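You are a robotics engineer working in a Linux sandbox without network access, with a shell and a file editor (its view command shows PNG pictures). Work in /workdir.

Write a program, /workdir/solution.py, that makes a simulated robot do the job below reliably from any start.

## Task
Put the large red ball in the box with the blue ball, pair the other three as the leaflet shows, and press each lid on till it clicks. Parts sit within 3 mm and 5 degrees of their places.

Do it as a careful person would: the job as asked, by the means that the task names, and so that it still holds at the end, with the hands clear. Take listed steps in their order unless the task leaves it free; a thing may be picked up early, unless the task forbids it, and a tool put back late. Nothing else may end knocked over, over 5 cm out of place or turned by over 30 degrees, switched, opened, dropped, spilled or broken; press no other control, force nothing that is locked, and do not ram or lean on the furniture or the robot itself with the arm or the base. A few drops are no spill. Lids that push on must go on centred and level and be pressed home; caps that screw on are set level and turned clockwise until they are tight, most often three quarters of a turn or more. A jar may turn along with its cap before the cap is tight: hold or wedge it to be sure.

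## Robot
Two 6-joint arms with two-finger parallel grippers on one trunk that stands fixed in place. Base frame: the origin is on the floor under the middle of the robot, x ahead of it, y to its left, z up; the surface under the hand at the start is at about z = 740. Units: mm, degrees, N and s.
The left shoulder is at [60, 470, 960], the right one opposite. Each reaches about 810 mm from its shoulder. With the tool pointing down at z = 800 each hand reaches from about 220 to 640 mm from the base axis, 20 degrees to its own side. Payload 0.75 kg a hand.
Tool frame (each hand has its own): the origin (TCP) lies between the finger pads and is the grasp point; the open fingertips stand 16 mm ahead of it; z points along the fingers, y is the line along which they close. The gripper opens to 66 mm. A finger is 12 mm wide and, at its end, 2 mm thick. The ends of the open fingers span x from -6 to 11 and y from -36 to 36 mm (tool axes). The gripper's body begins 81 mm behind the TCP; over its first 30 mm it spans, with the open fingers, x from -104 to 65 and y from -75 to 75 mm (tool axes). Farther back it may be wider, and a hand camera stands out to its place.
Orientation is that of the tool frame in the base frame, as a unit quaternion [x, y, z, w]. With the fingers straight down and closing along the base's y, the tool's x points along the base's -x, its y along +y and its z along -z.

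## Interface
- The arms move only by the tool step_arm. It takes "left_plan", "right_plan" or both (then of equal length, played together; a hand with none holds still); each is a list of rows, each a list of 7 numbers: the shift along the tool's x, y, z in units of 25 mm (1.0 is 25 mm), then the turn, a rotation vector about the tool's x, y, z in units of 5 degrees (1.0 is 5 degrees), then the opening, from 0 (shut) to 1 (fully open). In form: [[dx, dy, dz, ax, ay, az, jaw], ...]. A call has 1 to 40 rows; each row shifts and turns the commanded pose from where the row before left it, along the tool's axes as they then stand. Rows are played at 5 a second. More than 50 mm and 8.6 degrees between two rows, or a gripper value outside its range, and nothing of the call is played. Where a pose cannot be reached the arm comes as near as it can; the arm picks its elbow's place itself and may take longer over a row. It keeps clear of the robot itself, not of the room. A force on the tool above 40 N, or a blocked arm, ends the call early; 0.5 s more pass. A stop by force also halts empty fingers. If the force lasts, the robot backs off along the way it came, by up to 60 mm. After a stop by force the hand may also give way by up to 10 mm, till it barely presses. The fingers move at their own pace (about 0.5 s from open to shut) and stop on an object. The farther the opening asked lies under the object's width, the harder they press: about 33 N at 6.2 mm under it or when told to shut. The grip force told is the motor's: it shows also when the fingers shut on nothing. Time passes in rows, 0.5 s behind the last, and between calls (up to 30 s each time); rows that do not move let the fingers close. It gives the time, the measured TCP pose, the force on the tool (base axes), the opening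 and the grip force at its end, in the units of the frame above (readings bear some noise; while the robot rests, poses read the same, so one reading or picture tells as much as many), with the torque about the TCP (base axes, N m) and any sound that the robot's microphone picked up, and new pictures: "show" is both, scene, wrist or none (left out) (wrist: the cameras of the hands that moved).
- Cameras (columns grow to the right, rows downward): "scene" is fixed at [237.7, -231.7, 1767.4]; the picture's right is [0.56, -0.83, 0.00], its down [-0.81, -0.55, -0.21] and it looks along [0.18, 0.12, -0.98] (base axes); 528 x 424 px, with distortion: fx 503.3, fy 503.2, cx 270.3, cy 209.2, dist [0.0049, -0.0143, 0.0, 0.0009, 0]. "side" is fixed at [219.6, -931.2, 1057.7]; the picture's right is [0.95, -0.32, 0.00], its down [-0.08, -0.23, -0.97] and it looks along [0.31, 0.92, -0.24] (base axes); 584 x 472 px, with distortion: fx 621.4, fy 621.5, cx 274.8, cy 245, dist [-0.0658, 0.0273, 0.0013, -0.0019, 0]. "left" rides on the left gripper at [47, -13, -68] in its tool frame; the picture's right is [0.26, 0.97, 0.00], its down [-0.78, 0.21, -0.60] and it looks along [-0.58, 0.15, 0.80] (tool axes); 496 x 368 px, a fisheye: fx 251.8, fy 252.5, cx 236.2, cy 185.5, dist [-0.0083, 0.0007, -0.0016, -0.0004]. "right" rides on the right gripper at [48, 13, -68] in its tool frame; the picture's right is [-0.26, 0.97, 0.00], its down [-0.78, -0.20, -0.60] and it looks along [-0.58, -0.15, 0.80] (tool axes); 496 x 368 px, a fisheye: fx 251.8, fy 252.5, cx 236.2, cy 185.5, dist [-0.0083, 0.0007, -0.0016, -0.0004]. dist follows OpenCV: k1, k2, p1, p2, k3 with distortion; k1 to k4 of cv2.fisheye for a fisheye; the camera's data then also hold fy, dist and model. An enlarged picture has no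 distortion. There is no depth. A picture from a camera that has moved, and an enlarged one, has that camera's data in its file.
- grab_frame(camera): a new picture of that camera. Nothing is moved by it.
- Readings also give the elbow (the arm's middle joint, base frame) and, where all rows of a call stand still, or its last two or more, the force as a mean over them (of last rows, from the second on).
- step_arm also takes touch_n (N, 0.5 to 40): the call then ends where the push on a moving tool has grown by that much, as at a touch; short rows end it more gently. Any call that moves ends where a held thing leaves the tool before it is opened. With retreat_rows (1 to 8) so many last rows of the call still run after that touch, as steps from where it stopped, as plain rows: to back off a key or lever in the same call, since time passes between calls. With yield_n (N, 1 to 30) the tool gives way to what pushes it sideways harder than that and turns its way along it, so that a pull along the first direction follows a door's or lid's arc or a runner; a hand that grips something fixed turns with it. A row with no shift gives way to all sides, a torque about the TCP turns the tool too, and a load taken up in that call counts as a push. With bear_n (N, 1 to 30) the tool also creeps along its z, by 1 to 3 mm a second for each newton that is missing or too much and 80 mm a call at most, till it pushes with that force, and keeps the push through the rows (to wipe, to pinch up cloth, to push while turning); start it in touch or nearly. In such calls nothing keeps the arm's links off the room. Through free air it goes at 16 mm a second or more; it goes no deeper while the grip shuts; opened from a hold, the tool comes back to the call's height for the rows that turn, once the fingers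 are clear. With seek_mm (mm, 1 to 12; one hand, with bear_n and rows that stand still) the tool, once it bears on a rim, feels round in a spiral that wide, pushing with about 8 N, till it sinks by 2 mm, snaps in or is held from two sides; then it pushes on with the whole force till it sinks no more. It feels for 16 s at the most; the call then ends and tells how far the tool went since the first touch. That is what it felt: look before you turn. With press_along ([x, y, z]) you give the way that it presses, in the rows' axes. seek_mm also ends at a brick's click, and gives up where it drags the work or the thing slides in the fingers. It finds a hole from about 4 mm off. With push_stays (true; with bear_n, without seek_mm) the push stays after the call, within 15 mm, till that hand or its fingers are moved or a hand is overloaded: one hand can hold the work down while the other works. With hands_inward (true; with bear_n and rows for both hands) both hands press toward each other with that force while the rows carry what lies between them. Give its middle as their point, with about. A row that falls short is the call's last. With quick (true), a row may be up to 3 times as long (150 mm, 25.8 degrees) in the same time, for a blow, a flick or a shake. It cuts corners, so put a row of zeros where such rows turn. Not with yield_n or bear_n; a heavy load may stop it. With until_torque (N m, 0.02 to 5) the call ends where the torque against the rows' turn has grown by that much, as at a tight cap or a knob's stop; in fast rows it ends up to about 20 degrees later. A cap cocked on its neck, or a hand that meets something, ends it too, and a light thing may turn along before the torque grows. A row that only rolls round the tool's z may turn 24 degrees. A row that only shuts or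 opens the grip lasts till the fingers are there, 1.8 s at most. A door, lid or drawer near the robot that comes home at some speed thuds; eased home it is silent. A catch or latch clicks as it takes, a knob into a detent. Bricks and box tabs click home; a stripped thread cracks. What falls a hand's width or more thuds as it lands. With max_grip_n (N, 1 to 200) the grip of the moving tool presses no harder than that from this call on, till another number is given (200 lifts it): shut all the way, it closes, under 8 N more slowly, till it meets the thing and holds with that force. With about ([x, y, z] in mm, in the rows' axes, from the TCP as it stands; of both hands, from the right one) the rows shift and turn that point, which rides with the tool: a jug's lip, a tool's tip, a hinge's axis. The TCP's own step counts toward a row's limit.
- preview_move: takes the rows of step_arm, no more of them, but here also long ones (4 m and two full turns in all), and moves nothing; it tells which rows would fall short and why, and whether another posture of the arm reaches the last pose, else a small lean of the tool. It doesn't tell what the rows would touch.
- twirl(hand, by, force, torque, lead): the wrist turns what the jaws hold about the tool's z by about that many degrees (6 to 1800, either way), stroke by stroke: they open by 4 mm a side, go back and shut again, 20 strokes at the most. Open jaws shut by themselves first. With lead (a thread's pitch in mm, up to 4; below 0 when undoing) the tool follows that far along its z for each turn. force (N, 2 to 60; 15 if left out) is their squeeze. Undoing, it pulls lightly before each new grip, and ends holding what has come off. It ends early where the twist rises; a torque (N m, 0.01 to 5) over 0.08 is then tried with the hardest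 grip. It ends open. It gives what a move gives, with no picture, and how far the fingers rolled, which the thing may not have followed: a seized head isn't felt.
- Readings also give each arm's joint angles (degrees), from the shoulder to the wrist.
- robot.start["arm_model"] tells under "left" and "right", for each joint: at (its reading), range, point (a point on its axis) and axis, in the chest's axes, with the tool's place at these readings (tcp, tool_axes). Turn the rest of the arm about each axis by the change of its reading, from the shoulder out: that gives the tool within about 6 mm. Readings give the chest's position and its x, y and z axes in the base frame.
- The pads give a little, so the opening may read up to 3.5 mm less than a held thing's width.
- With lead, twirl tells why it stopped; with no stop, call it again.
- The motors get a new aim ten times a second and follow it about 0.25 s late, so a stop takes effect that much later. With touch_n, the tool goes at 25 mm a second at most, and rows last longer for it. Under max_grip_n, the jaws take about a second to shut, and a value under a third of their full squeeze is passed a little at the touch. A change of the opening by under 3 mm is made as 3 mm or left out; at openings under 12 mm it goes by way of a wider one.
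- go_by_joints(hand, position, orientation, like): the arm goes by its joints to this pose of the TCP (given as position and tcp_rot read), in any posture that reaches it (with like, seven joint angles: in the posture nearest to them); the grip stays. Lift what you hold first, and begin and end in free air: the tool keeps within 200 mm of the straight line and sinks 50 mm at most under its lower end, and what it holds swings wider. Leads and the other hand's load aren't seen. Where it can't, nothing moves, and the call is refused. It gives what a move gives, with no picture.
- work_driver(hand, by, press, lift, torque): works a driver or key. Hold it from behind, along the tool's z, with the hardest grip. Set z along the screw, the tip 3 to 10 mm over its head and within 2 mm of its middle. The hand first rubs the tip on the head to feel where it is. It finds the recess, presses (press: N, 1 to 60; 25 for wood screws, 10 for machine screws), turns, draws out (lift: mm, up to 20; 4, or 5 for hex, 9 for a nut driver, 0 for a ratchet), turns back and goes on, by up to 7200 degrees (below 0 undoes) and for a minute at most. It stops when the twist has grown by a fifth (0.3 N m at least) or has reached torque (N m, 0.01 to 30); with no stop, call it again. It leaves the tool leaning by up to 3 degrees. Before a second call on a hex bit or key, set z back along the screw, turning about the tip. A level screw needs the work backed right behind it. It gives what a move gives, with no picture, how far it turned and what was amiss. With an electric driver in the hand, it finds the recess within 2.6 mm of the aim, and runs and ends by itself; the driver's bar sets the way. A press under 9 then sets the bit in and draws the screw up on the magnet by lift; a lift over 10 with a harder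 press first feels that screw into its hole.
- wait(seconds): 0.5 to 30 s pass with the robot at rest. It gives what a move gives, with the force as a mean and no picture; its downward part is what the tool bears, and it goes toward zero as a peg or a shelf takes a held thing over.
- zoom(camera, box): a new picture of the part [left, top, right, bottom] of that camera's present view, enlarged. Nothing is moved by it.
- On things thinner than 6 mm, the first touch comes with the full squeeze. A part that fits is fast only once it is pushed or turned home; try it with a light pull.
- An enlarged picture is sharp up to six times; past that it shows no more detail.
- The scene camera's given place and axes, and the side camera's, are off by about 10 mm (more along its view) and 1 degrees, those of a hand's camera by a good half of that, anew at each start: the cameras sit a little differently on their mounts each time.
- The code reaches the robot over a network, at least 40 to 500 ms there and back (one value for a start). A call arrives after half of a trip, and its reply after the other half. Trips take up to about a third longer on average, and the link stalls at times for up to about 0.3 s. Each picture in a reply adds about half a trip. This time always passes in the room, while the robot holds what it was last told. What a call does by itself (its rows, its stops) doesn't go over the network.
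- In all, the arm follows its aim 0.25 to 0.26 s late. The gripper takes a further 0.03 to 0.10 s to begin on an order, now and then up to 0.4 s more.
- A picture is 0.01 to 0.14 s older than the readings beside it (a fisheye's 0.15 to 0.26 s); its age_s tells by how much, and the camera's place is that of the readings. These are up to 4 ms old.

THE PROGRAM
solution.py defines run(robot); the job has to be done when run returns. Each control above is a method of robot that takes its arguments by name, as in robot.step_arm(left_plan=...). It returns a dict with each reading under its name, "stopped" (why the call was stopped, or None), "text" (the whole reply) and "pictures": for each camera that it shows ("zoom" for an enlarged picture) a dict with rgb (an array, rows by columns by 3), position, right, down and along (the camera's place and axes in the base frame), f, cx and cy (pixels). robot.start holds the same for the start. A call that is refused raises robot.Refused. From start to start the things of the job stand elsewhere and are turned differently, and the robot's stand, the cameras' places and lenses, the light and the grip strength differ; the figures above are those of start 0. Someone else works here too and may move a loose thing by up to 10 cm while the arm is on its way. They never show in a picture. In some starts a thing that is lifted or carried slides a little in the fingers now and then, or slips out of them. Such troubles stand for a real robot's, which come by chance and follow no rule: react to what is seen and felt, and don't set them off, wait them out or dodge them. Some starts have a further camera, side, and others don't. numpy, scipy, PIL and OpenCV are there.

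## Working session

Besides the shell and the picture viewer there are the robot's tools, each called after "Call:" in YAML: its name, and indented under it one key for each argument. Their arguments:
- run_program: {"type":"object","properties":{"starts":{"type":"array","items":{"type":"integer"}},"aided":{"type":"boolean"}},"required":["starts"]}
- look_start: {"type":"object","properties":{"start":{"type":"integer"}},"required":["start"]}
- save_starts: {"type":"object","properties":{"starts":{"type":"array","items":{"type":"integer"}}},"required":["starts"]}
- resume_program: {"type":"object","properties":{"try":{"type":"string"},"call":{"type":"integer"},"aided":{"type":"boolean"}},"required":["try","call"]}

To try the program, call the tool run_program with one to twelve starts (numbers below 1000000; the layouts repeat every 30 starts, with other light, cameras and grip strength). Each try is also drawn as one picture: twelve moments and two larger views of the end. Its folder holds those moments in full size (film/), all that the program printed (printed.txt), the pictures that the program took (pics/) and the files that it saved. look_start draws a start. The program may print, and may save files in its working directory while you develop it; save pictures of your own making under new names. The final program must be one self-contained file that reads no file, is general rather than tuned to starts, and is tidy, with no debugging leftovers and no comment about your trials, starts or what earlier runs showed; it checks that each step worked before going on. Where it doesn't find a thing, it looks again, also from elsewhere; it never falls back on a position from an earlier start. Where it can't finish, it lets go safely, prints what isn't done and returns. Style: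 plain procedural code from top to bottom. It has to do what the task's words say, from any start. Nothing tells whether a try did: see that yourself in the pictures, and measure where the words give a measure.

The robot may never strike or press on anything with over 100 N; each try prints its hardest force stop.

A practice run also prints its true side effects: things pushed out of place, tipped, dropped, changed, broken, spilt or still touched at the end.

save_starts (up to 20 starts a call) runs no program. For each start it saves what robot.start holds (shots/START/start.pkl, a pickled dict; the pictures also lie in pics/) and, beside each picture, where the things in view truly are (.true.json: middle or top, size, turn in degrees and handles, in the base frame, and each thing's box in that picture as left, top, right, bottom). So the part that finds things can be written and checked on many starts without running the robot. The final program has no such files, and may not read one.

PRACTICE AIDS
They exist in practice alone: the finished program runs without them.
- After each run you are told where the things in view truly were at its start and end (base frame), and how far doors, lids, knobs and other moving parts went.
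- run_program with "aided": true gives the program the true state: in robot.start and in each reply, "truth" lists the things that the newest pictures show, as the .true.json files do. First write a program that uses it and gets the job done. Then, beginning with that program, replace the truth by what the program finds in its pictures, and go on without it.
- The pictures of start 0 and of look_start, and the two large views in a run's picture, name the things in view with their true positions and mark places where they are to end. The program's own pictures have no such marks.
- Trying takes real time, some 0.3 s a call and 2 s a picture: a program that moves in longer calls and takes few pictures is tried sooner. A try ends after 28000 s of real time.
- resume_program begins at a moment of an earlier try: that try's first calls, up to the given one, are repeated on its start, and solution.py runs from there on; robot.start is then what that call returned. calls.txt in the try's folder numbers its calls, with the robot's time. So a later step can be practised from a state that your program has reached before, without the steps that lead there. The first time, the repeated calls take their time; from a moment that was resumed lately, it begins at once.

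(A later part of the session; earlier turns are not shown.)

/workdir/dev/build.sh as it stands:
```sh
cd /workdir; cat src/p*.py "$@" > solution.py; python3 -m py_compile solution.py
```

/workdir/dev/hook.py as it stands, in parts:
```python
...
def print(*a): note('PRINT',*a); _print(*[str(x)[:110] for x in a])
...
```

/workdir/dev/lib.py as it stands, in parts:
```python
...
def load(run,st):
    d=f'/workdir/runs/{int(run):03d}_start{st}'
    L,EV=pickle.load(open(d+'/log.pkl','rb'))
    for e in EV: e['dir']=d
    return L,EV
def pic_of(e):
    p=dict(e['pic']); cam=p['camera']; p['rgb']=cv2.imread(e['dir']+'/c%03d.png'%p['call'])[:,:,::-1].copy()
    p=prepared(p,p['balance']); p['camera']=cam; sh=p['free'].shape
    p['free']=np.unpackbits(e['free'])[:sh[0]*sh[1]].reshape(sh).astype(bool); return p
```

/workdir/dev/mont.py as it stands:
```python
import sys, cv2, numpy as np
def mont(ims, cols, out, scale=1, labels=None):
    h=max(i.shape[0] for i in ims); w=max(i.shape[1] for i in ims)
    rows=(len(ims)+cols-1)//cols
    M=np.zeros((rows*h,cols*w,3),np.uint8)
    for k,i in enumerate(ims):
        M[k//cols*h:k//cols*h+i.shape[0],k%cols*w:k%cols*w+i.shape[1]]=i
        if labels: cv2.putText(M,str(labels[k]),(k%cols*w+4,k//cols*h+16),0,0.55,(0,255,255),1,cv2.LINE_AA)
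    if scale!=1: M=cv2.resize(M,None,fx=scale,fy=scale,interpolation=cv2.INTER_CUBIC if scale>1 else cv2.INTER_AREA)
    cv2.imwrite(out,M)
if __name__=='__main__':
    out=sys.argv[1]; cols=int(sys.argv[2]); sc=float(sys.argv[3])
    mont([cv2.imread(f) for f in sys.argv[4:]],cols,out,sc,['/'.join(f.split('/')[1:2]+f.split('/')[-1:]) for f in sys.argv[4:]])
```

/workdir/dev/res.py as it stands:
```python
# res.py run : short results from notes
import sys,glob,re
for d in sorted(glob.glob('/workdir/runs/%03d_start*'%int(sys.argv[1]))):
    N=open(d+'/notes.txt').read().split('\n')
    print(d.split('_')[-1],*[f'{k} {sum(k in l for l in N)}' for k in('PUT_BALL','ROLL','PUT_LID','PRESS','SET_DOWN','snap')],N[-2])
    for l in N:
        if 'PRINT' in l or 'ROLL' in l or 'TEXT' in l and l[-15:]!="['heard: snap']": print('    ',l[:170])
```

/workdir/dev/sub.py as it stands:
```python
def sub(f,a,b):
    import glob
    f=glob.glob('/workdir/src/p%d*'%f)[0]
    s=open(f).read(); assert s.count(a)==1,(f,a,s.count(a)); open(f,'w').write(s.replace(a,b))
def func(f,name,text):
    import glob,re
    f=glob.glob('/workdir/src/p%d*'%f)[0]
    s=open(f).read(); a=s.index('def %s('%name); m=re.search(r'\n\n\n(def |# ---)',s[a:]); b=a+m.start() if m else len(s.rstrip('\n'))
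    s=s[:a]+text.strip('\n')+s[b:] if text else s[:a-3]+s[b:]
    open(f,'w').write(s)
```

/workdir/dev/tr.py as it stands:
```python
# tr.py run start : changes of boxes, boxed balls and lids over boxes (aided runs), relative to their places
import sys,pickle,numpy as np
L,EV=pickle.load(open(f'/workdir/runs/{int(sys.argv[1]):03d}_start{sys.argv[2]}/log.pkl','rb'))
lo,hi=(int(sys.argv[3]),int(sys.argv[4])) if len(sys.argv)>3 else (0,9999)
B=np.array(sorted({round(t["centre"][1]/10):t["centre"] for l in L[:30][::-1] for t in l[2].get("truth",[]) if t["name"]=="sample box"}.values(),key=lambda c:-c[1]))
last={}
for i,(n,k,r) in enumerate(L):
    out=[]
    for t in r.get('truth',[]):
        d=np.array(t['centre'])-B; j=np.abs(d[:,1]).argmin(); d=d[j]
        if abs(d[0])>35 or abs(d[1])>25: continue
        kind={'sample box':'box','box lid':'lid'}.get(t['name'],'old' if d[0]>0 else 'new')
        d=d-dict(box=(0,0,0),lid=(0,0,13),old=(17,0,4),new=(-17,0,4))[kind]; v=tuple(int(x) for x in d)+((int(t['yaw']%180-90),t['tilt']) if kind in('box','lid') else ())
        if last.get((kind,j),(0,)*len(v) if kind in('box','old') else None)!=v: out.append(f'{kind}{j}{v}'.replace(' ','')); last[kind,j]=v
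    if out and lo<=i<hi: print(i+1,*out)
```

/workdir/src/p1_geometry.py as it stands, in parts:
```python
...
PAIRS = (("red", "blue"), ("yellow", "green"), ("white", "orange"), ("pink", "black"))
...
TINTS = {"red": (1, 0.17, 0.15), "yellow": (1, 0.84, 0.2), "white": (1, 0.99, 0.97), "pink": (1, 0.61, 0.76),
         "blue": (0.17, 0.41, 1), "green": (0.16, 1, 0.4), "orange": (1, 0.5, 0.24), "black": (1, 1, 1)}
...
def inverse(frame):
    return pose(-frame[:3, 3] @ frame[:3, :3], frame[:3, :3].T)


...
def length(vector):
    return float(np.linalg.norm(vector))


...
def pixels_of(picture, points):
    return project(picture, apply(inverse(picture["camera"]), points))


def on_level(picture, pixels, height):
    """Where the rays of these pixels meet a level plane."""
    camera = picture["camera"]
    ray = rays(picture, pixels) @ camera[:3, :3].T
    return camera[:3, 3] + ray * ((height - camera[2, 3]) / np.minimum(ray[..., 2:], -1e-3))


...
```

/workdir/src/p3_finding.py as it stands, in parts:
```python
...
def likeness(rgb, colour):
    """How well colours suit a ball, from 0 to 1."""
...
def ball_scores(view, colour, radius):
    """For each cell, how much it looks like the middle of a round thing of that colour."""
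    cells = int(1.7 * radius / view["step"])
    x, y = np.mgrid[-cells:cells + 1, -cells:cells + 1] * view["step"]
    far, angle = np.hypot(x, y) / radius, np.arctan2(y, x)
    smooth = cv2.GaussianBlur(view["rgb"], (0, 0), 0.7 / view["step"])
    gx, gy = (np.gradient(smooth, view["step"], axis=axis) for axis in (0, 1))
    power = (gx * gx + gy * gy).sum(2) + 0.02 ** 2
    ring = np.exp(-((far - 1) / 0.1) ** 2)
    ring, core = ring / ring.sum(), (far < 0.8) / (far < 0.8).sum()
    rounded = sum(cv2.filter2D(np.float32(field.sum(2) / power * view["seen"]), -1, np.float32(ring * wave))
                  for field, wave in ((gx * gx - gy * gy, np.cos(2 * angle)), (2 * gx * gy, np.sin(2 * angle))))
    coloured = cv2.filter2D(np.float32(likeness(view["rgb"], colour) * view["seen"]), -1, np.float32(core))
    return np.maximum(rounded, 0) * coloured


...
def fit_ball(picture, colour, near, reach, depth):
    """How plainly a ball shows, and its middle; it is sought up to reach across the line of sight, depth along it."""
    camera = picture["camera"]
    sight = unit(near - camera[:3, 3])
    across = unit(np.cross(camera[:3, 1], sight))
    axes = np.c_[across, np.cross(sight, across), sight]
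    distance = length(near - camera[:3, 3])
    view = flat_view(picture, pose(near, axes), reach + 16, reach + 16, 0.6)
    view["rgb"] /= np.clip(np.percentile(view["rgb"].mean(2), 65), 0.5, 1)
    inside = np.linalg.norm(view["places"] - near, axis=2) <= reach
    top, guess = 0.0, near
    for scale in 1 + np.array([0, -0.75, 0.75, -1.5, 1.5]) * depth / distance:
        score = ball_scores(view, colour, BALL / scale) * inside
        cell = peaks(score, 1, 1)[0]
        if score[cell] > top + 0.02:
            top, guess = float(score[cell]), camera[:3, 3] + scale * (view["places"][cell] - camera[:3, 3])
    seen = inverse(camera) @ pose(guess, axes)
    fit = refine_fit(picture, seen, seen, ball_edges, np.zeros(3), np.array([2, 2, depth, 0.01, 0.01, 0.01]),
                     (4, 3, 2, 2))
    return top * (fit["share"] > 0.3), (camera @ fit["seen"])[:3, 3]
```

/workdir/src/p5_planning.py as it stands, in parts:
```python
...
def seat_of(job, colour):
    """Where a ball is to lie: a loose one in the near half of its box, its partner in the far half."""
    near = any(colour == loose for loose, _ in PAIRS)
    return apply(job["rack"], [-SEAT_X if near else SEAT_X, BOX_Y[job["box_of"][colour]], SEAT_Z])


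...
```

```bash
cd /workdir && cat runs/032_start14/notes.txt | tail -150 | cut -c1-200; cat runs/032_start14/printed.txt | tail
```

```text
[163] SEEK orange (([482., 147., 763.]), ([-0.2, -0.4, 0. ]))
[164] lid 0.80 [309. -16. 750.] [-0.8 2.3 0.1 -0. -0. 2.1]
[164] lid 0.51 [521. -220. 749.] [-2.6 0.2 -0. 0. -0. -0.3]
[164] lid 0.56 [402. -237. 749.] [-2.2 0.9 -0. 0. -0. 2.8]
[164] lid 0.57 [278. -193. 749.] [-0.3 1.2 -0. 0. 0. -3.6]
[165] ball white 0.88 [450. 146. 763.] [-0.9 0.6 0.4]
[165] SEEK white (([449., 147., 763.]), ([-0.8, 0.6, 0. ]))
[166] lid 0.81 [309. -16. 750.] [-0.7 2.4 0.1 -0. -0. 2.2]
[166] lid 0.49 [521. -220. 749.] [-2.6 -0.4 -0. 0. -0. -0.4]
[166] lid 0.60 [402. -238. 749.] [-1.9 0.5 -0.1 0. -0. 3.1]
[166] lid 0.58 [278. -193. 749.] [-0.3 0.7 -0.1 0. -0. 0.8]
[167] ball black 0.55 [486. -93. 763.] [-0. -0.9 -1.1]
[167] SEEK black (([485., -94., 763.]), ([-0.2, -0.5, 0. ]))
[168] lid 0.80 [309. -16. 750.] [-0.9 2.4 0.1 -0. -0. 1.8]
[168] lid 0.56 [521. -219. 749.] [-2.7 1.3 -0. 0. -0. 0.3]
[168] lid 0.45 [402. -238. 749.] [-2. 0.4 -0. 0. -0. 2.7]
[168] lid 0.57 [278. -193. 749.] [-0.4 0.8 -0.1 0. -0. 0.8]
[169] ball pink 0.85 [453. -93. 763.] [0.4 0.4 0.3]
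[169] SEEK pink (([453., -93., 763.]), ([0.5, 0.3, 0. ]))
[170] lid 0.79 [309. -16. 750.] [-0.7 2.3 0.1 -0. -0. 1.9]
[170] lid 0.56 [522. -221. 749.] [-2.4 -0.7 -0. 0. -0. 0.5]
[170] lid 0.58 [402. -237. 749.] [-2. 1. -0. 0. -0. 3.]
[170] lid 0.55 [278. -193. 749.] [-0.1 -0.6 -0. 0. -0. 0.1]
[170] LIDS [309. -16. 750. 2.] [522. -221. 749. 0.] [402. -237. 749. 3.] [278. -193. 749. -6.]
[170] PICK_LID right [402. -237. 749.] [0. 0.] q [29. 44. 92. 5. 44. 29.]
[174] lid 0.93 [400. -236. 748.] [-2.2 1.3 -1. 0.1 0.4 -0.3]
[177] lid 0.86 [400. -236. 749.] [-0.2 0.1 0.3 0.2 -0.2 0.1]
[177] settle 0 [0.4 1.2 1.5 -0. 0.1 0.1]
[179] grip 47.10 33.10
[180] lid 0.79 [400. -234. 773.] [-0.8 -0.1 -1.1 0.1 -0.3 0.2]
[180] PUT_LID right [470. -93. 773.] [-0. -0.] q [38. 65. 44. 6. 71. 40.]
[184] sight True 0.78 370 [0.9 0.8 0. 0. -0.1 -0.1]
[184] lid 0.68 [470. -92. 796.] [-0. 0.1 0.3 0.2 0.6 -0.2]
[188] settle 4 [0.4 0. 0.2 0.1 -0. 0. ]
[189] sight True 0.65 325 [0.1 -0.6 -0.3 -0.1 -0. -0.1]
[189] lid 0.72 [470. -94. 783.] [-0. 0.1 -0.4 -0.2 -0.7 -0.2]
[189] LETGO 58.00
[191] PRESS 3
[193] sight True 0.73 401 [0.4 -0.2 0.1 -0.1 -0. -0.1]
[195] settle 1 [-0.8 -0.6 -0.6 -0. 0.1 -0. ]
[196] touch press_lid went [1.9 1.1 -8.5] miss [1. 0.5 1.9]
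[197] push 4 [1.3 2. 7.8] [-0.7 -0.6 -1.4]
[198] push 9 [0.1 0.1 13.1] [-0.1 -0.1 -0.2]
[199] push 14 [-1.4 0.3 17.9] [-0. -0.3 -0.8]
[200] TEXT ['heard: snap']
[200] push 19 [-0.2 0.7 19.3] [-0. -0.6 -1.4]
[204] lid 0.81 [309. -16. 750.] [-0.8 2.4 0.1 -0. -0. 2. ]
[204] lid 0.49 [521. -220. 749.] [-2.7 0.2 -0.1 0. -0. 0. ]
[204] lid 0.53 [278. -193. 749.] [-0.4 1.1 -0.1 0. -0. 0.7]
[204] LIDS [309. -16. 750. 2.] [521. -220. 749. 0.] [278. -193. 749. -5.]
[204] PICK_LID right [521. -220. 749.] [2. 0.] q [26. 54. 73. -3. 43. -145.]
[209] lid 0.94 [521. -218. 748.] [-0. 2. -1.6 0.2 -0.2 -1.3]
[212] lid 0.92 [521. -218. 748.] [-0.6 0. 0.2 0. 0.4 0. ]
[212] settle 0 [-1. -0.3 -1.1 -0.3 -0.1 0.3]
[214] grip 47.10 33.00
[215] lid 0.93 [521. -218. 773.] [0.9 0.1 1.1 0.1 0.3 -0.4]
[215] PUT_LID right [467. -13. 770.] [2. 0.] q [48. 70. 36. -5. 66. -127.]
[219] sight True 0.78 610 [-0.2 -0.2 -0.5 0.1 -0. -0. ]
[219] lid 0.57 [467. -13. 795.] [0.1 0. 0.3 0. -0.3 0.4]
[221] settle 2 [-0.2 0.3 -1.2 0.2 0. 0.2]
[222] sight True 0.67 528 [-0.3 0. -0.5 0.1 -0.1 -0.1]
[222] lid 0.66 [468. -13. 781.] [0.2 0.1 -0.6 -0. 0.8 -0.1]
[222] LETGO 58.00
[224] PRESS 2
[227] sight True 0.62 579 [-0.6 0.2 -0.4 -0.2 -0.1 -0. ]
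[230] settle 2 [0.8 1.4 0.7 0.4 -0.2 -0.1]
[231] touch press_lid went [-1.2 -1.2 -10.2] miss [-0.4 0.2 1.5]
[232] push 4 [1. -0.3 9.6] [0.5 -0.8 -1. ]
[233] push 9 [1.9 -0.1 10.7] [-0.4 -0.3 -0.1]
[234] push 14 [1.8 1.5 16.3] [-0.2 -0.3 -0.5]
[235] TEXT ['heard: snap']
[235] push 19 [2.7 4. 18.3] [-0.2 0.1 -1.3]
[239] lid 0.78 [309. -16. 750.] [-1. 2.4 0.1 -0. -0. 1.6]
[239] lid 0.58 [278. -193. 749.] [-0.2 0.9 -0.1 0. 0. 2. ]
[239] LIDS [309. -16. 750. 2.] [278. -193. 749. -4.]
[239] PICK_LID left [309. -16. 750.] [0. -0.] q [-62. 69. 42. -0. 71. 115.]
[243] lid 0.96 [310. -16. 750.] [0.6 -0.8 0.6 -0.1 -0.4 0.3]
[246] lid 0.93 [309. -16. 749.] [-0.6 0.6 -1.3 0.2 0.1 -0.1]
[248] settle 2 [0.4 -0.3 -0. -0.2 -0.1 0. ]
[250] grip 47.10 32.70
[251] lid 0.90 [309. -15. 773.] [-0.3 -0. -0. 0.3 0.3 -0.1]
[251] PUT_LID left [467. 147. 771.] [0. -0.] q [-38. 61. 53. -0. 67. 139.]
[255] sight True 0.59 633 [-1. 0.3 -0.5 0. 0. 0.1]
[255] lid 0.62 [466. 147. 789.] [-0.2 0.3 -5.6 0.5 0.2 0.4]
[260] settle 5 [0.1 -0.1 -0. -0. -0.1 -0.1]
[261] sight True 0.55 662 [-0.2 0.1 -0.5 -0. 0.2 0.1]
[261] lid 0.75 [466. 146. 782.] [-0.1 -0.2 -0.7 -0.5 -0.1 -0. ]
[261] LETGO 58.00
[263] PRESS 0
[266] sight True 0.57 458 [0.9 0.3 0.3 -0.1 0.7 -0.1]
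[268] settle 1 [0.2 -0.9 1.4 0. 0. 0. ]
[269] touch press_lid went [0.2 0.6 -11.2] miss [0.5 -0.3 1.2]
[270] TEXT ['heard: snap']
[270] push 4 [1.5 -1.1 10.3] [0.4 -0.5 -0.2]
[271] push 9 [1.6 -0.4 12.7] [-0. 0.2 0. ]
[272] push 14 [0.9 -0.6 17. ] [0. 0.3 -0.1]
[273] push 19 [-0.1 -0.4 22.3] [0. 0.4 -0.1]
[277] lid 0.54 [278. -193. 749.] [0. -0.9 -0. 0. -0. -4.4]
[277] LIDS [278. -193. 749. -4.]
[277] PICK_LID right [296. -194. 749.] [-6. 0.] q [31. 54. 82. 28. 76. 26.]
[281] lid 0.95 [278. -190. 749.] [-0.4 2.5 -0.4 0. 0.3 -0.9]
[284] lid 0.86 [278. -190. 749.] [0. -0. -0.1 -0. 0.1 -0. ]
[284] settle 0 [0.2 -0.6 -0.1 -0.1 -0.1 -0.1]
[286] grip 47.10 33.10
[287] lid 0.86 [278. -191. 774.] [-0.7 -0.1 0. -0.5 0.9 -0.2]
[287] PUT_LID right [449. 66. 772.] [6. 0.] q [60. 77. 28. -31. 61. -104.]
[292] sight True 0.70 538 [-0.3 -0.2 -0.5 -0. 0.2 -0. ]
[292] lid 0.67 [468. 66. 793.] [-0.2 -0. 0.3 -0.1 -1. 0.1]
[295] PRINT Trying again: right hand: it does not get to its place
[295] SET_DOWN right [296. -193. 749.] [-6. 1.] q [31. 55. 82. 29. 75. 27.]
[300] settle 1 [0.1 -0.2 0.2 0. -0.1 0.2]
[301] touch set_down went [0.7 0.3 -3.3] miss [0.8 0.1 2. ]
[301] LETGO 56.10
[305] lid 0.53 [277. -194. 749.] [-0.6 -0.1 -0.1 0. 0. -3.8]
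[305] LIDS [277. -194. 749. -4.]
[305] PICK_LID right [277. -194. 749.] [-0. 0.] q [46. 35. 110. 6. 35. 52.]
[309] lid 0.94 [278. -191. 749.] [-0.1 3.3 -0.1 0.1 0.4 -1.4]
[312] lid 0.86 [278. -190. 749.] [0.2 0.5 0.1 0. -0.3 -0. ]
[312] settle 0 [-0.4 -0.9 -0.4 -0.2 0.5 0.3]
[314] grip 47.10 32.50
[315] lid 0.82 [278. -191. 775.] [0.3 -0.1 0.6 0.5 -0.7 -0. ]
[315] SET_DOWN right [349. 1. 749.] [0. -0.] q [55. 65. 49. 5. 66. -32.]
[319] settle 1 [-0.5 -0.4 -1.2 -0.2 0.1 0.1]
[320] touch set_down went [1.4 1.1 -3.6] miss [0.9 0.7 0.2]
[320] LETGO 56.10
[324] lid 0.83 [350. 2. 750.] [-1.8 0.1 0.2 0. -0. 0.3]
[324] LIDS [350. 2. 750. -90.]
[324] PICK_LID left [350. 2. 750.] [0. -2.] q [-54. 62. 56. -10. 54. -141.]
[328] lid 0.83 [350. 2. 749.] [-0.2 -0.3 -1. 0.1 0.7 -0.5]
[331] lid 0.92 [350. 2. 749.] [0.2 -0.2 0.1 -0.1 -0.1 0.1]
[331] settle 0 [0.8 -1.4 0.9 -0.1 -0.3 -0.1]
[333] grip 47.10 32.90
[334] lid 0.92 [349. 2. 774.] [-1.4 -0. -0.8 -0.1 0.3 0. ]
[334] PUT_LID left [469. 67. 772.] [2. 0.] q [-48. 68. 41. 10. 65. 127.]
[339] sight True 0.59 551 [0.3 0.2 -0.8 -0.3 0.5 -0. ]
[339] lid 0.68 [467. 67. 793.] [0.2 0.3 -0.2 0.1 -0. 0.2]
[349] settle 10 [0.1 0.1 -0.4 -0. -0.1 -0.1]
[350] sight True 0.58 540 [0.4 0.3 -0.7 -0.2 0.3 -0. ]
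[350] lid 0.65 [468. 67. 782.] [0.2 -0.2 -0.3 -0.2 -0.6 0.3]
[350] LETGO 58.00
[352] PRESS 1
[355] sight True 0.52 550 [0.2 0.8 -0.2 -0.3 0.1 0.1]
[357] settle 1 [-0.5 0.5 0.3 0. 0. -0.1]
[358] touch press_lid went [1.4 -0.4 -10.2] miss [0.9 0.1 1.2]
[359] push 4 [0.7 -0.5 8.4] [0.3 -0.3 -0.5]
[360] push 9 [3.9 -3. 12.6] [-0. 0.3 -0.2]
[361] push 14 [3.1 -2.5 16.8] [0. 0.7 -0.4]
[362] TEXT ['heard: snap']
[362] push 19 [1.8 -1.6 19. ] [0.4 0.7 -1. ]
[365] cpu 56.52
Trying again: right hand: it does not get to its place
```

```bash
cd /workdir && cat > tmp/ov.py <<'E'
import sys,glob,pickle,re,numpy as np
for d in sorted(glob.glob('runs/02[78]_start*')+glob.glob('runs/03[02-9]_start*')) if len(sys.argv)<2 else sorted(glob.glob('runs/%03d_start*'%int(sys.argv[1]))):
    try: L,EV=pickle.load(open(d+'/log.pkl','rb'))
    except Exception as e: continue
    N=open(d+'/notes.txt').read().split('\n')
    for i,l in enumerate(N):
        if 'PUT_LID' in l:
            hand=l.split()[2]; q=l.split(' q ')[1]
            a=int(re.match(r'\[(\d+)',[x for x in N[i+1:] if 'sight' in x or 'PRINT' in x][0]).group(1))
            e=[x for x in N[i+1:] if 'LETGO' in x or 'PRINT' in x][0]
            b=int(re.match(r'\[(\d+)',e).group(1))
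            z=[L[k][2][hand+'_position'][2] for k in range(a-2,b) if L[k][0]=='step_arm']
            z=np.array(z)-z[-1]
            if z.min()<-1.5 or len(z)>7: print(d[5:],hand,q,z.round(1))
E
python3 tmp/ov.py
```

```text
027_start15 right [28. 61. 52. 2. 66. 28.] [-1.221e+02 -1.259e+02 -1.273e+02 -1.271e+02 -1.271e+02 -1.270e+02
 -1.270e+02 -1.347e+02 -1.378e+02 -1.377e+02 -1.145e+02 -1.079e+02
 -1.076e+02 -1.162e+02 -1.269e+02 -1.272e+02 -1.274e+02 -1.278e+02
 -1.286e+02 -1.279e+02 -9.940e+01  2.400e+00  2.300e+00 -1.099e+02
 -1.217e+02 -1.218e+02 -1.638e+02 -1.637e+02 -1.379e+02 -1.005e+02
 -1.029e+02 -1.034e+02 -1.261e+02 -1.294e+02 -1.289e+02 -1.324e+02
 -1.304e+02 -1.305e+02 -1.319e+02 -1.307e+02 -1.295e+02 -1.335e+02
 -1.299e+02 -1.314e+02 -1.319e+02 -1.392e+02 -1.409e+02 -1.413e+02
 -1.168e+02 -1.097e+02 -1.067e+02 -1.065e+02 -1.143e+02 -1.246e+02
 -1.252e+02 -1.257e+02 -1.259e+02 -1.268e+02 -1.261e+02 -9.750e+01
 -2.800e+00 -2.600e+00 -1.092e+02 -1.214e+02 -1.212e+02 -1.610e+02
 -1.609e+02 -1.606e+02 -1.363e+02 -9.930e+01 -9.760e+01 -1.489e+02
 -1.557e+02 -1.609e+02 -1.610e+02 -1.354e+02 -1.700e+00 -1.600e+00
 -1.098e+02 -1.208e+02 -1.210e+02 -1.620e+02 -1.618e+02 -1.359e+02
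 -9.900e+01 -9.870e+01 -1.493e+02 -1.568e+02 -1.611e+02 -1.610e+02
 -1.363e+02 -4.000e-01 -1.000e-01 -1.081e+02 -1.199e+02 -1.197e+02
 -1.610e+02 -1.609e+02 -1.366e+02 -9.940e+01 -9.840e+01 -1.482e+02
 -1.559e+02 -1.608e+02 -1.605e+02 -1.359e+02 -2.100e+00 -1.700e+00
 -1.092e+02 -1.207e+02 -1.204e+02 -1.608e+02 -1.610e+02 -1.360e+02
 -9.970e+01 -9.940e+01 -1.477e+02 -1.565e+02 -1.600e+02 -1.600e+02
 -1.355e+02 -1.100e+00 -9.000e-01 -1.070e+02 -1.201e+02 -1.200e+02
 -1.615e+02 -1.614e+02 -1.365e+02 -9.910e+01 -9.850e+01 -1.498e+02
 -1.567e+02 -1.616e+02 -1.615e+02 -1.364e+02 -5.000e-01 -2.000e-01
 -1.082e+02 -1.211e+02 -1.210e+02 -1.606e+02 -1.614e+02 -1.613e+02
 -1.364e+02 -9.810e+01 -9.990e+01 -9.900e+01 -1.497e+02 -1.571e+02
 -1.611e+02 -1.610e+02 -1.356e+02 -2.100e+00 -1.800e+00 -1.500e+00
 -1.500e+00 -1.400e+00 -1.200e+00 -1.200e+00 -1.100e+00 -1.000e+00
 -8.000e-01 -8.000e-01 -7.000e-01 -7.000e-01 -6.000e-01 -6.000e-01
 -5.000e-01 -5.000e-01 -4.000e-01 -4.000e-01 -4.000e-01 -3.000e-01
 -3.000e-01 -3.000e-01 -3.000e-01 -3.000e-01 -3.000e-01  0.000e+00
  0.000e+00]
027_start15 right [46. 69. 40. -16. 56. -125.] [-1.261e+02 -1.294e+02 -1.289e+02 -1.324e+02 -1.304e+02 -1.305e+02
 -1.319e+02 -1.307e+02 -1.295e+02 -1.335e+02 -1.299e+02 -1.314e+02
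 -1.319e+02 -1.392e+02 -1.409e+02 -1.413e+02 -1.168e+02 -1.097e+02
 -1.067e+02 -1.065e+02 -1.143e+02 -1.246e+02 -1.252e+02 -1.257e+02
 -1.259e+02 -1.268e+02 -1.261e+02 -9.750e+01 -2.800e+00 -2.600e+00
 -1.092e+02 -1.214e+02 -1.212e+02 -1.610e+02 -1.609e+02 -1.606e+02
 -1.363e+02 -9.930e+01 -9.760e+01 -1.489e+02 -1.557e+02 -1.609e+02
 -1.610e+02 -1.354e+02 -1.700e+00 -1.600e+00 -1.098e+02 -1.208e+02
 -1.210e+02 -1.620e+02 -1.618e+02 -1.359e+02 -9.900e+01 -9.870e+01
 -1.493e+02 -1.568e+02 -1.611e+02 -1.610e+02 -1.363e+02 -4.000e-01
 -1.000e-01 -1.081e+02 -1.199e+02 -1.197e+02 -1.610e+02 -1.609e+02
 -1.366e+02 -9.940e+01 -9.840e+01 -1.482e+02 -1.559e+02 -1.608e+02
 -1.605e+02 -1.359e+02 -2.100e+00 -1.700e+00 -1.092e+02 -1.207e+02
 -1.204e+02 -1.608e+02 -1.610e+02 -1.360e+02 -9.970e+01 -9.940e+01
 -1.477e+02 -1.565e+02 -1.600e+02 -1.600e+02 -1.355e+02 -1.100e+00
 -9.000e-01 -1.070e+02 -1.201e+02 -1.200e+02 -1.615e+02 -1.614e+02
 -1.365e+02 -9.910e+01 -9.850e+01 -1.498e+02 -1.567e+02 -1.616e+02
 -1.615e+02 -1.364e+02 -5.000e-01 -2.000e-01 -1.082e+02 -1.211e+02
 -1.210e+02 -1.606e+02 -1.614e+02 -1.613e+02 -1.364e+02 -9.810e+01
 -9.990e+01 -9.900e+01 -1.497e+02 -1.571e+02 -1.611e+02 -1.610e+02
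 -1.356e+02 -2.100e+00 -1.800e+00 -1.500e+00 -1.500e+00 -1.400e+00
 -1.200e+00 -1.200e+00 -1.100e+00 -1.000e+00 -8.000e-01 -8.000e-01
 -7.000e-01 -7.000e-01 -6.000e-01 -6.000e-01 -5.000e-01 -5.000e-01
 -4.000e-01 -4.000e-01 -4.000e-01 -3.000e-01 -3.000e-01 -3.000e-01
 -3.000e-01 -3.000e-01 -3.000e-01  0.000e+00  0.000e+00]
027_start15 left [-50. 70. 41. 29. 52. 114.] [-120.7 -124.9 -129.4 -134.4 -138.  -137.9 -112.  -103.7 -102.2 -114.9
 -123.  -123.9 -124.1 -124.8 -125.5 -124.7  -97.2    0. ]Traceback (most recent call last):
  File "/workdir/tmp/ov.py", line 10, in <module>
    e=[x for x in N[i+1:] if 'LETGO' in x or 'PRINT' in x][0]
      ~~~~~~~~~~~~~~~~~~~~~~~~~~~~~~~~~~~~~~~~~~~~~~~~~~~~^^^
IndexError: list index out of range
```

```bash
cd /workdir && cat dev/trk.py dev/lib.py; python3 dev/trk.py 32 14 289 296; python3 dev/tr.py 32 14 288 300
```

```text
# trk.py run start lo hi : things whose true place is new in a call
import sys,pickle,numpy as np
L,EV=pickle.load(open(f'/workdir/runs/{int(sys.argv[1]):03d}_start{sys.argv[2]}/log.pkl','rb')); seen=[]
for i,(n,k,r) in enumerate(L[:int(sys.argv[4])]):
    new=[t for t in r.get('truth',[]) if not any(t['name']==s['name'] and np.abs(np.subtract(t['centre'],s['centre'])).max()<1.5 for s in seen)]; seen+=new
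    if new and i+1>=int(sys.argv[3]): print(i+1,r.get('time'),*[(t['name'][-4:],*map(int,t['centre']),t['tilt']) for t in new])
import glob,pickle,sys,time
for _f in sorted(glob.glob('/workdir/src/p*.py')): exec(compile(open(_f).read(),_f,'exec'))
from mont import mont
np.set_printoptions(suppress=True,linewidth=200,precision=2)
def draw(pic,seen,model,im=None,col=(0,0,255),sc=2):
    if im is None: im=cv2.resize(np.ascontiguousarray(pic['rgb'][:,:,::-1]),None,fx=sc,fy=sc,interpolation=cv2.INTER_CUBIC)
    e=model(inverse(seen)[:3,3]); at,n=edge_view(pic,seen,e)
    for u in at[in_view(pic,at)]: cv2.circle(im,tuple(int(round(x*16)) for x in (u+.5)*sc-.5),14,col,-1,cv2.LINE_AA,4)
    return im
def load(run,st):
    d=f'/workdir/runs/{int(run):03d}_start{st}'
    L,EV=pickle.load(open(d+'/log.pkl','rb'))
    for e in EV: e['dir']=d
    return L,EV
def pic_of(e):
    p=dict(e['pic']); cam=p['camera']; p['rgb']=cv2.imread(e['dir']+'/c%03d.png'%p['call'])[:,:,::-1].copy()
    p=prepared(p,p['balance']); p['camera']=cam; sh=p['free'].shape
    p['free']=np.unpackbits(e['free'])[:sh[0]*sh[1]].reshape(sh).astype(bool); return p
289 770.7 (' lid', 432, -222, 816, 1)
290 777.5 (' lid', 486, 49, 807, 1)
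291 779.8 (' lid', 485, 49, 794, 1)
293 783.9 (' lid', 485, 49, 778, 1)
294 786.7 ('ball', 468, 44, 763, 27) (' lid', 485, 51, 788, 0)
295 789.6 (' lid', 486, 51, 791, 1)
290 lid1(1,-1,35,0,1)
291 lid1(0,-1,22,0,1)
293 box1(0,-1,0,0,0) lid1(0,-1,6,0,1)
294 box1(0,0,0,0,0) old1(-1,-1,0) new1(0,-6,0) lid1(0,1,16,0,0)
295 lid1(1,1,19,0,1)
296 lid1(0,0,35,0,1)
```

```bash
cd /workdir && cat > tmp/ov.py <<'E'
import sys,glob,pickle,re,numpy as np
np.set_printoptions(suppress=True,linewidth=200,precision=1)
for d in sorted(sum([glob.glob('runs/%03d_start*'%int(r)) for r in sys.argv[1:]],[])):
    try: L,EV=pickle.load(open(d+'/log.pkl','rb'))
    except Exception as e: continue
    N=open(d+'/notes.txt').read().split('\n')
    for i,l in enumerate(N):
        if 'PUT_LID' in l:
            hand=l.split()[2]; q=l.split(' q ')[1]
            a=int(re.match(r'\[(\d+)',[x for x in N[i+1:] if 'sight' in x or 'PRINT' in x][0]).group(1))
            e=[x for x in N[i+1:] if 'LETGO' in x or 'PRINT' in x][0]
            b=int(re.match(r'\[(\d+)',e).group(1))
            z=[L[k][2][hand+'_position'][2] for k in range(a-2,b) if L[k][0]=='step_arm']
            z=np.array(z)-z[-1]
            print(d[5:],hand,q,z[:16])
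E
python3 tmp/ov.py 32
python3 - <<'E'
import pickle,numpy as np
np.set_printoptions(suppress=True,linewidth=200,precision=2)
L,EV=pickle.load(open('/workdir/runs/032_start14/log.pkl','rb'))
for k in range(289,296):
    n,kw,r=L[k]
    if n=='step_arm': print(k+1,r['right_position'],r['right_joint angles'],r['right_ft_force'],len(kw['right_plan']))
E
```

```text
032_start11 right [38. 52. 71. 2. 58. 39.] [13.2  0.2 -0.7 -1.1  0. ]
032_start11 right [45. 61. 52. 3. 67. 45.] [12.2 -2.9  1.3  0. ]
032_start11 right [54. 69. 38. -9. 67. -121.] [13.9  1.4  2.3  0. ]
032_start11 left [-48. 60. 55. 2. 63. 129.] [12.3 -0.7 -0.1 -2.3 -1.7 -1.3 -1.  -1.7  0. ]
032_start12 right [39. 51. 74. -9. 45. -133.] [12.7  0. ]
032_start12 right [45. 60. 55. -8. 55. -129.] [12.3 -0.6 -2.1  1.  -1.2 -0.7  0. ]
032_start12 right [54. 71. 36. -18. 59. -117.] [14.3 -2.2  0.4 -1.4  0. ]
032_start12 left [-47. 62. 51. 13. 57. -53.] [10.4  0. ]
032_start13 right [39. 65. 46. -6. 60. -132.] [13.1  1.   2.5 -0.3 -0.6  0.8  0. ]
032_start13 left [-39. 63. 50. 10. 59. 135.] [ 7.7  1.8 -0.1 -0.5 -0.4 -1.1  0. ]
032_start13 right [49. 71. 39. -25. 53. -112.] [ 9.9 -1.5 -1.9 -1.3 -0.5 -0.6 -1.1 -1.3 -1.8 -1.6 -2.7 -0.7  0.4  1.5  2.5 -3.7]
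032_start13 left [-47. 72. 35. 20. 60. 123.] [10.9  0. ]
032_start14 right [38. 65. 44. 6. 71. 40.] [13.7 -2.8  0.  -0.4  0. ]
032_start14 right [48. 70. 36. -5. 66. -127.] [13.5  0.3  0. ]
032_start14 left [-38. 61. 53. -0. 67. 139.] [ 6.7 -1.1  0.4  1.4  1.   0. ]
032_start14 right [60. 77. 28. -31. 61. -104.] [  3.6 -13.3  -3.    0. ]
032_start14 left [-48. 68. 41. 10. 65. 127.] [11.3  0.6 -2.3  0.3  1.  -1.7 -2.5 -0.2 -0.6  0.6  0. ]
032_start18 right [31. 67. 42. 5. 71. 31.] [10.4 -2.7  0.3  0. ]
032_start18 right [44. 66. 47. -17. 54. -125.] [11.5  0. ]
032_start18 right [55. 75. 34. -37. 58. -107.] [12.7 -3.6 -0.3  0.  -1.5 -1.  -1.2 -2.2  0.  -0.1  0. ]
032_start18 left [-42. 70. 36. 9. 65. 135.] [11.4  0. ]
032_start19 right [45. 57. 63. -12. 50. -130.] [13.9  0. ]
032_start19 left [-43. 54. 68. 12. 48. 133.] [11.2 -0.3  0.8  0.   0.   0.   0. ]
032_start19 right [51. 71. 35. -12. 66. -126.] [12.7 -3.8 -1.3 -0.2  0. ]
032_start19 left [-49. 66. 44. 12. 60. 130.] [13.4  0. ]
290 [458.7, 38.1, 810.8] [59.8, 62.7, 0.0, 39.3, -29.7, 64.2, -106.5] [2.9, 5.6, -1.5] 30
291 [458.1, 38.2, 797.4] [60.0, 63.9, 0.0, 39.8, -30.7, 63.0, -105.2] [3.0, 5.4, -1.6] 7
293 [457.4, 37.2, 780.5] [60.3, 65.4, 0.0, 40.4, -32.5, 61.5, -102.9] [2.8, 5.7, -1.6] 13
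294 [457.3, 38.9, 790.8] [60.3, 64.2, 0.0, 40.9, -32.2, 61.6, -103.0] [-2.3, -4.3, 0.7] 9
295 [459.0, 39.3, 793.8] [60.3, 64.3, 0.0, 40.2, -32.4, 62.0, -103.0] [-1.0, -3.4, 0.5] 9
296 [457.8, 38.9, 809.7] [60.3, 62.6, 0.0, 40.5, -31.7, 63.3, -104.4] [0.9, 2.9, -1.5] 9
```

```bash
cd /workdir && cat dev/show.py; python3 - <<'E'
import sys; sys.path.insert(0,'dev')
import cv2,numpy as np
ims=[cv2.imread('runs/032_start14/c%03d.png'%c) for c in (193,227,266,355)]
ims=[cv2.resize(i,None,fx=1.5,fy=1.5,interpolation=cv2.INTER_CUBIC) for i in ims]
cv2.imwrite('tmp/m.png',np.vstack([np.hstack(ims[:2]),np.hstack(ims[2:])]))
E
```

```text
# show.py run start cols scale calls...
import sys; sys.path.insert(0,'/workdir/dev')
exec(open('/workdir/dev/lib.py').read())
L,EV=load(sys.argv[1],sys.argv[2]); cols=int(sys.argv[3]); sc=float(sys.argv[4]); ims=[]
d=f'/workdir/runs/{int(sys.argv[1]):03d}_start{sys.argv[2]}'
for c in map(int,sys.argv[5:]):
    im=cv2.resize(cv2.imread(d+'/c%03d.png'%c),None,fx=sc,fy=sc,interpolation=cv2.INTER_CUBIC); txt=str(c)
    for e in EV:
        if e['pic'].get('call')!=c: continue
        p=pic_of(e)
        if e['kind']=='fit':
            draw(p,e['fit']['seen'],lambda eye:e['edges'].astype(float),im,(0,0,255) if 'lid' in e['by'] else (0,200,0),sc); txt+=' %s %.2f'%(e['by'][-4:],e['fit']['share'])
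        elif e['kind']=='ball':
            u=pixels_of(p,e['near'])*sc; cv2.drawMarker(im,(int(u[0]),int(u[1])),(255,0,0),cv2.MARKER_CROSS,8); txt+=' '+e['colour']+('' if e['ball'] is not None else ' NONE')
            if e['ball'] is not None: draw(p,inverse(p['camera'])@pose(e['ball']),ball_edges,im,(255,0,255),sc)
    cv2.putText(im,txt,(5,20),0,.6,(0,255,255),2); ims.append(im)
h=max(i.shape[0] for i in ims); w=max(i.shape[1] for i in ims)
out=np.zeros((h*-(-len(ims)//cols),w*cols,3),np.uint8)
for k,i in enumerate(ims): out[k//cols*h:k//cols*h+i.shape[0],k%cols*w:k%cols*w+i.shape[1]]=i
cv2.imwrite('/workdir/tmp/m.png',out)
```

View /workdir/tmp/m.png

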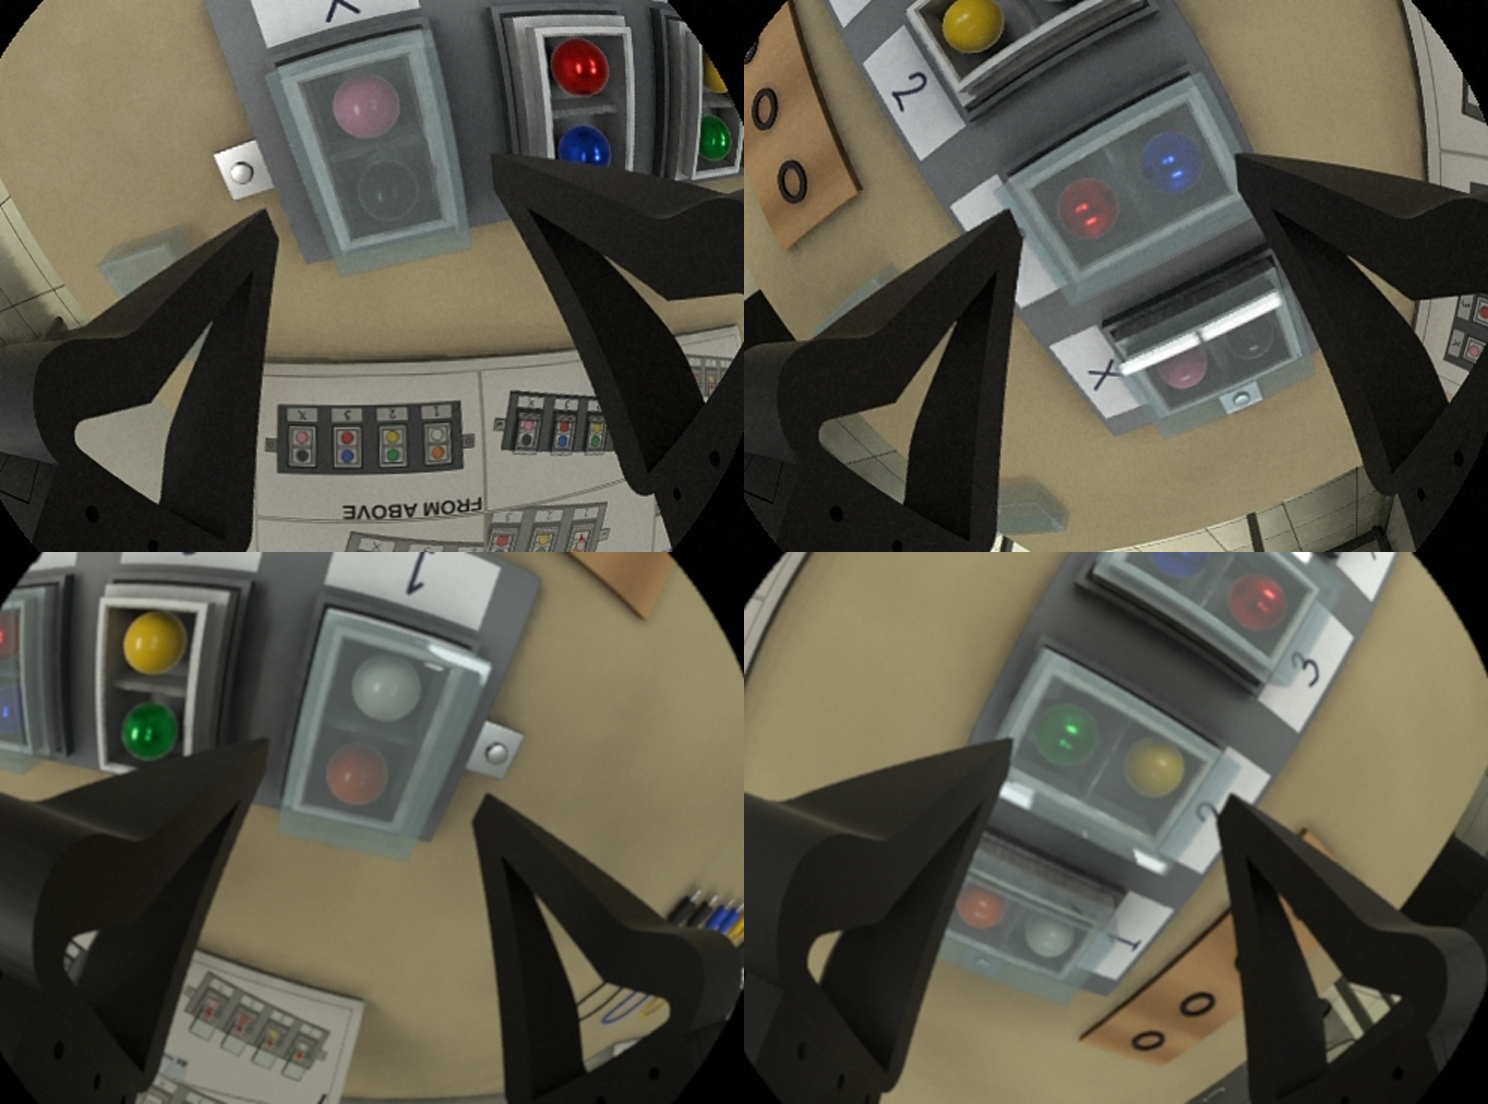

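```bash
cd /workdir && cp -r src tmp/src_032 && python3 - <<'E'
import sys; sys.path.insert(0,'dev')
from sub import *
sub(3,'''    """For each cell, how much it looks like the middle of a round thing of that colour."""''','''    """For each cell, how much it looks like the middle of a round thing of that colour, or of any if it is None."""''')
sub(3,'''    coloured = cv2.filter2D(np.float32(likeness(view["rgb"], colour) * view["seen"]), -1, np.float32(core))
''','''    suits = 1 if colour is None else likeness(view["rgb"], colour)
    coloured = cv2.filter2D(np.float32(suits * view["seen"]), -1, np.float32(core))
''')
E
cat > tmp/thru.py <<'E'
import sys,re; sys.path.insert(0,'/workdir/dev')
exec(open('/workdir/dev/lib.py').read())
R=[]
for d in sorted(sum([glob.glob('/workdir/runs/%03d_start*'%int(r)) for r in sys.argv[1:]],[])):
    run,st=re.match(r'.*/(\d+)_start(\d+)',d).groups()
    try: L,EV=load(run,st); job=pickle.load(open(d+'/job.pkl','rb'))
    except Exception: continue
    N=open(d+'/notes.txt').read().split('\n')
    B=np.array(sorted({round(t["centre"][1]/10):t["centre"] for l in L[:30][::-1] for t in l[2].get("truth",[]) if t["name"]=="sample box"}.values(),key=lambda c:-c[1]))
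    for i,l in enumerate(N):
        if 'PRESS' in l and 'sight' in ''.join(N[i+1:i+3]):
            box=int(l.split()[-1]); c=int(re.match(r'\[(\d+)',[x for x in N[i+1:] if 'sight' in x][0]).group(1))
            e=[e for e in EV if e['pic'].get('call')==c][0]; p=pic_of(e); p['camera']=job['rack']@inverse(e['fit']['seen'])
            for col in [k for k,v in job['box_of'].items() if v==box]:
                seat=seat_of(job,col); pl,b=fit_ball(p,None,seat,7,0.5); b=on_level(p,pixels_of(p,b),seat[2])
                sx=-16.5 if col in dict(PAIRS) else 16.5
                tt=[np.array(t['centre'])-B[box]-[sx,0,4] for t in L[c-1][2].get('truth',[]) if 'ball' in t['name']] if len(B)==4 else []
                tt=min(tt,key=length) if tt else np.full(3,np.nan)
                R.append((d[-11:],c,col,pl,(b-seat)[:2],tt[:2],length((b-seat-tt)[:2])))
for col in TINTS:
    r=[x for x in R if x[2]==col]; print(col,len(r),'plain',np.percentile([x[3] for x in r],[0,10,50]),'err',np.nanpercentile([x[6] for x in r],[50,90,100]))
for x in R:
    if x[6]>1.6 or length(x[4])>2.2 or x[3]<0.2: print(*[np.round(v,2) if not isinstance(v,str) else v for v in x])
E
python3 tmp/thru.py 27 28 32
```

```text
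red 6 plain [0.   0.38 0.81] err [0.46 0.77 0.86]
yellow 6 plain [0.82 0.82 0.85] err [0.38 0.74 0.82]
white 6 plain [0.62 0.72 0.86] err [0.31 0.87 0.94]
pink 6 plain [0.82 0.83 0.87] err [0.42 0.67 0.68]
blue 21 plain [0.   0.53 0.8 ] err [0.58 1.   1.29]
green 22 plain [0.  0.  0.3] err [0.53 0.79 1.01]
orange 21 plain [0.65 0.76 0.81] err [0.51 0.73 0.94]
black 21 plain [0. 0. 0.] err [0.76 1.3  7.91]
027_start15 192 black 0.0 [0.31 0.3 ] [-0.5  1. ] 1.07
027_start16 216 black 0.0 [ 0.58 -0.34] [ 0.5 -1. ] 0.67
027_start17 262 black 0.0 [0.51 0.76] [0.5 0. ] 0.76
027_start17 302 blue 0.0 [ 0.45 -0.29] [0.5 1. ] 1.29
027_start17 340 green 0.0 [ 0.29 -1.5 ] [-0.5 -1. ] 0.94
027_start20 204 green 0.0 [-0.91  0.2 ] [-0.5  0. ] 0.46
027_start20 281 black 0.0 [ 0.11 -0.26] [-0.5  0. ] 0.66
027_start26 210 black 0.0 [0.76 0.67] [-0.5  1. ] 1.3
027_start26 308 green 0.0 [ 0.46 -0.02] [0.5 0. ] 0.05
/027_start5 173 black 0.0 [ 1.3  -0.04] [0.5 0. ] 0.8
/027_start5 209 green 0.0 [-0.   -0.06] [0.5 0. ] 0.51
/028_start1 191 black 0.0 [ 0.6  -0.01] [0.5 0. ] 0.1
/028_start1 274 blue 0.0 [-0.52 -0.04] [-0.5  0. ] 0.04
/028_start1 316 green 0.0 [ 1.04 -0.13] [0.5 0. ] 0.56
028_start10 234 black 0.0 [0.75 0.13] [0.5 0. ] 0.28
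028_start11 305 green 0.0 [-0.09 -0.32] [-0.5 -1. ] 0.79
028_start15 240 black 0.0 [1.27 0.39] [0.5 1. ] 0.98
/028_start2 242 black 0.0 [0.29 0.74] [0.5 1. ] 0.34
/028_start2 329 green 0.0 [-0.01 -0.6 ] [0.5 0. ] 0.78
/028_start4 208 black 0.0 [-5.93 -4.61] [0.5 0. ] 7.91
/028_start4 281 green 0.0 [ 0.82 -0.06] [0.5 0. ] 0.33
/028_start6 217 black 0.0 [0.5  0.35] [-0.5  1. ] 1.19
/028_start7 256 black 0.0 [ 1.11 -0.02] [0.5 0. ] 0.61
/028_start8 216 green 0.0 [0.05 0.01] [0.5 0. ] 0.45
/028_start8 300 black 0.0 [0.15 1.44] [0.5 1. ] 0.56
032_start11 214 black 0.0 [ 0.57 -0.53] [0.5 0. ] 0.53
032_start12 209 black 0.0 [ 0.92 -0.19] [-0.5  0. ] 1.44
032_start13 221 black 0.0 [0.58 0.11] [-0.5  0. ] 1.09
032_start14 355 yellow 0.85 [-0.48 -5.7 ] [-0.5 -6. ] 0.3
032_start14 355 green 0.0 [ 0.05 -0.64] [-0.5 -1. ] 0.66
032_start18 198 black 0.0 [-0.02 -1.04] [-0.5  0. ] 1.15
032_start18 232 red 0.0 [-1.1   0.33] [-0.5  0. ] 0.68
032_start18 276 green 0.0 [0.04 0.21] [-0.5  0. ] 0.58
```

```bash
cd /workdir && python3 - <<'E'
import sys; sys.path.insert(0,'dev')
from sub import *
sub(3,'''    return top * (fit["share"] > 0.3), (camera @ fit["seen"])[:3, 3]''','''    return top * (colour is None or fit["share"] > 0.3), (camera @ fit["seen"])[:3, 3]''')
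E
python3 tmp/thru.py 27 28 32
```

```text
red 6 plain [0.76 0.77 0.81] err [0.46 0.77 0.86]
yellow 6 plain [0.82 0.82 0.85] err [0.38 0.74 0.82]
white 6 plain [0.62 0.72 0.86] err [0.31 0.87 0.94]
pink 6 plain [0.82 0.83 0.87] err [0.42 0.67 0.68]
blue 21 plain [0.53 0.72 0.8 ] err [0.58 1.   1.29]
green 22 plain [0.59 0.61 0.67] err [0.53 0.79 1.01]
orange 21 plain [0.65 0.76 0.81] err [0.51 0.73 0.94]
black 21 plain [0.42 0.43 0.49] err [0.76 1.3  7.91]
/028_start4 208 black 0.42 [-5.93 -4.61] [0.5 0. ] 7.91
032_start14 355 yellow 0.85 [-0.48 -5.7 ] [-0.5 -6. ] 0.3
```

```bash
cd /workdir && cat dev/mkres.py; ls tmp/*.py | head -50; grep -h "ball black" runs/03*/notes.txt
```

```text
# mkres.py run start call body.py : builds a solution.py that resumes with the job's state
import sys,base64,os; sys.path.insert(0,'/workdir/dev')
exec(open('/workdir/dev/lib.py').read())
run_,st,call=map(int,sys.argv[1:4]); L,_=load(run_,st); job=pickle.load(open(f'runs/{run_:03d}_start{st}/job.pkl','rb')); job.pop('overview',0)
for n,k,r in L[:call]:
    if n=='go_by_joints': job['arms'][k['hand']]['aim']=pose(k['position'],Rotation.from_quat(k['orientation']).as_matrix())
    for h,a in job['arms'].items():
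        for row in k.get(h+'_plan',[]): a['aim']=a['aim']@pose(np.array(row[:3])*25,turn(np.array(row[3:6])*5)); a['opening']=row[6]*OPEN
np.set_printoptions(precision=8,threshold=10**6)
open('tmp/res.py','w').write('\n\nfrom numpy import array\ndef run(robot):\n    job=('+repr(job)+')\n    job["robot"]=robot\n    for arm in job["arms"].values(): take_readings(arm,robot.start)\n'+''.join('    '+l for l in open(sys.argv[4])))
os.system('sh dev/build.sh tmp/res.py dev/hook.py')
tmp/a.py
tmp/b2.py
tmp/bd.py
tmp/body.py
tmp/ch.py
tmp/ch2.py
tmp/fl.py
tmp/fl2.py
tmp/fl3.py
tmp/gp.py
tmp/held.py
tmp/heldr.py
tmp/lidev.py
tmp/lidev2.py
tmp/lidev3.py
tmp/ov.py
tmp/res.py
tmp/sp.py
tmp/thru.py
tmp/w.py
tmp/z.py
[187] ball black 0.00 [457. -157. 763.] [2. -2.7 0.6]
[188] ball black 0.63 [456. -160. 755.] [-0.6 0.4 -0.7]
[181] ball black 0.52 [509. -159. 763.] [-0.3 -0.2 -1.2]
[182] ball black 0.54 [512. -162. 755.] [-0.1 1.8 -0.7]
[183] ball black 0.48 [520. -155. 755.] [-6.2 -5.9 -1.8]
[184] ball black 0.00 [635. -375. 755.] [-6.1 -1.2 -3. ]
[192] ball black 0.56 [538. -111. 763.] [-0.2 -0.4 -0.4]
[167] ball black 0.55 [486. -93. 763.] [-0. -0.9 -1.1]
[172] ball black 0.52 [543. -153. 763.] [-0.4 -0.1 -0.5]
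[173] ball black 0.58 [548. -154. 755.] [-1.3 0.1 -0.2]
[156] ball black 0.62 [505. -113. 763.] [0.5 0.1 -0.4]
```

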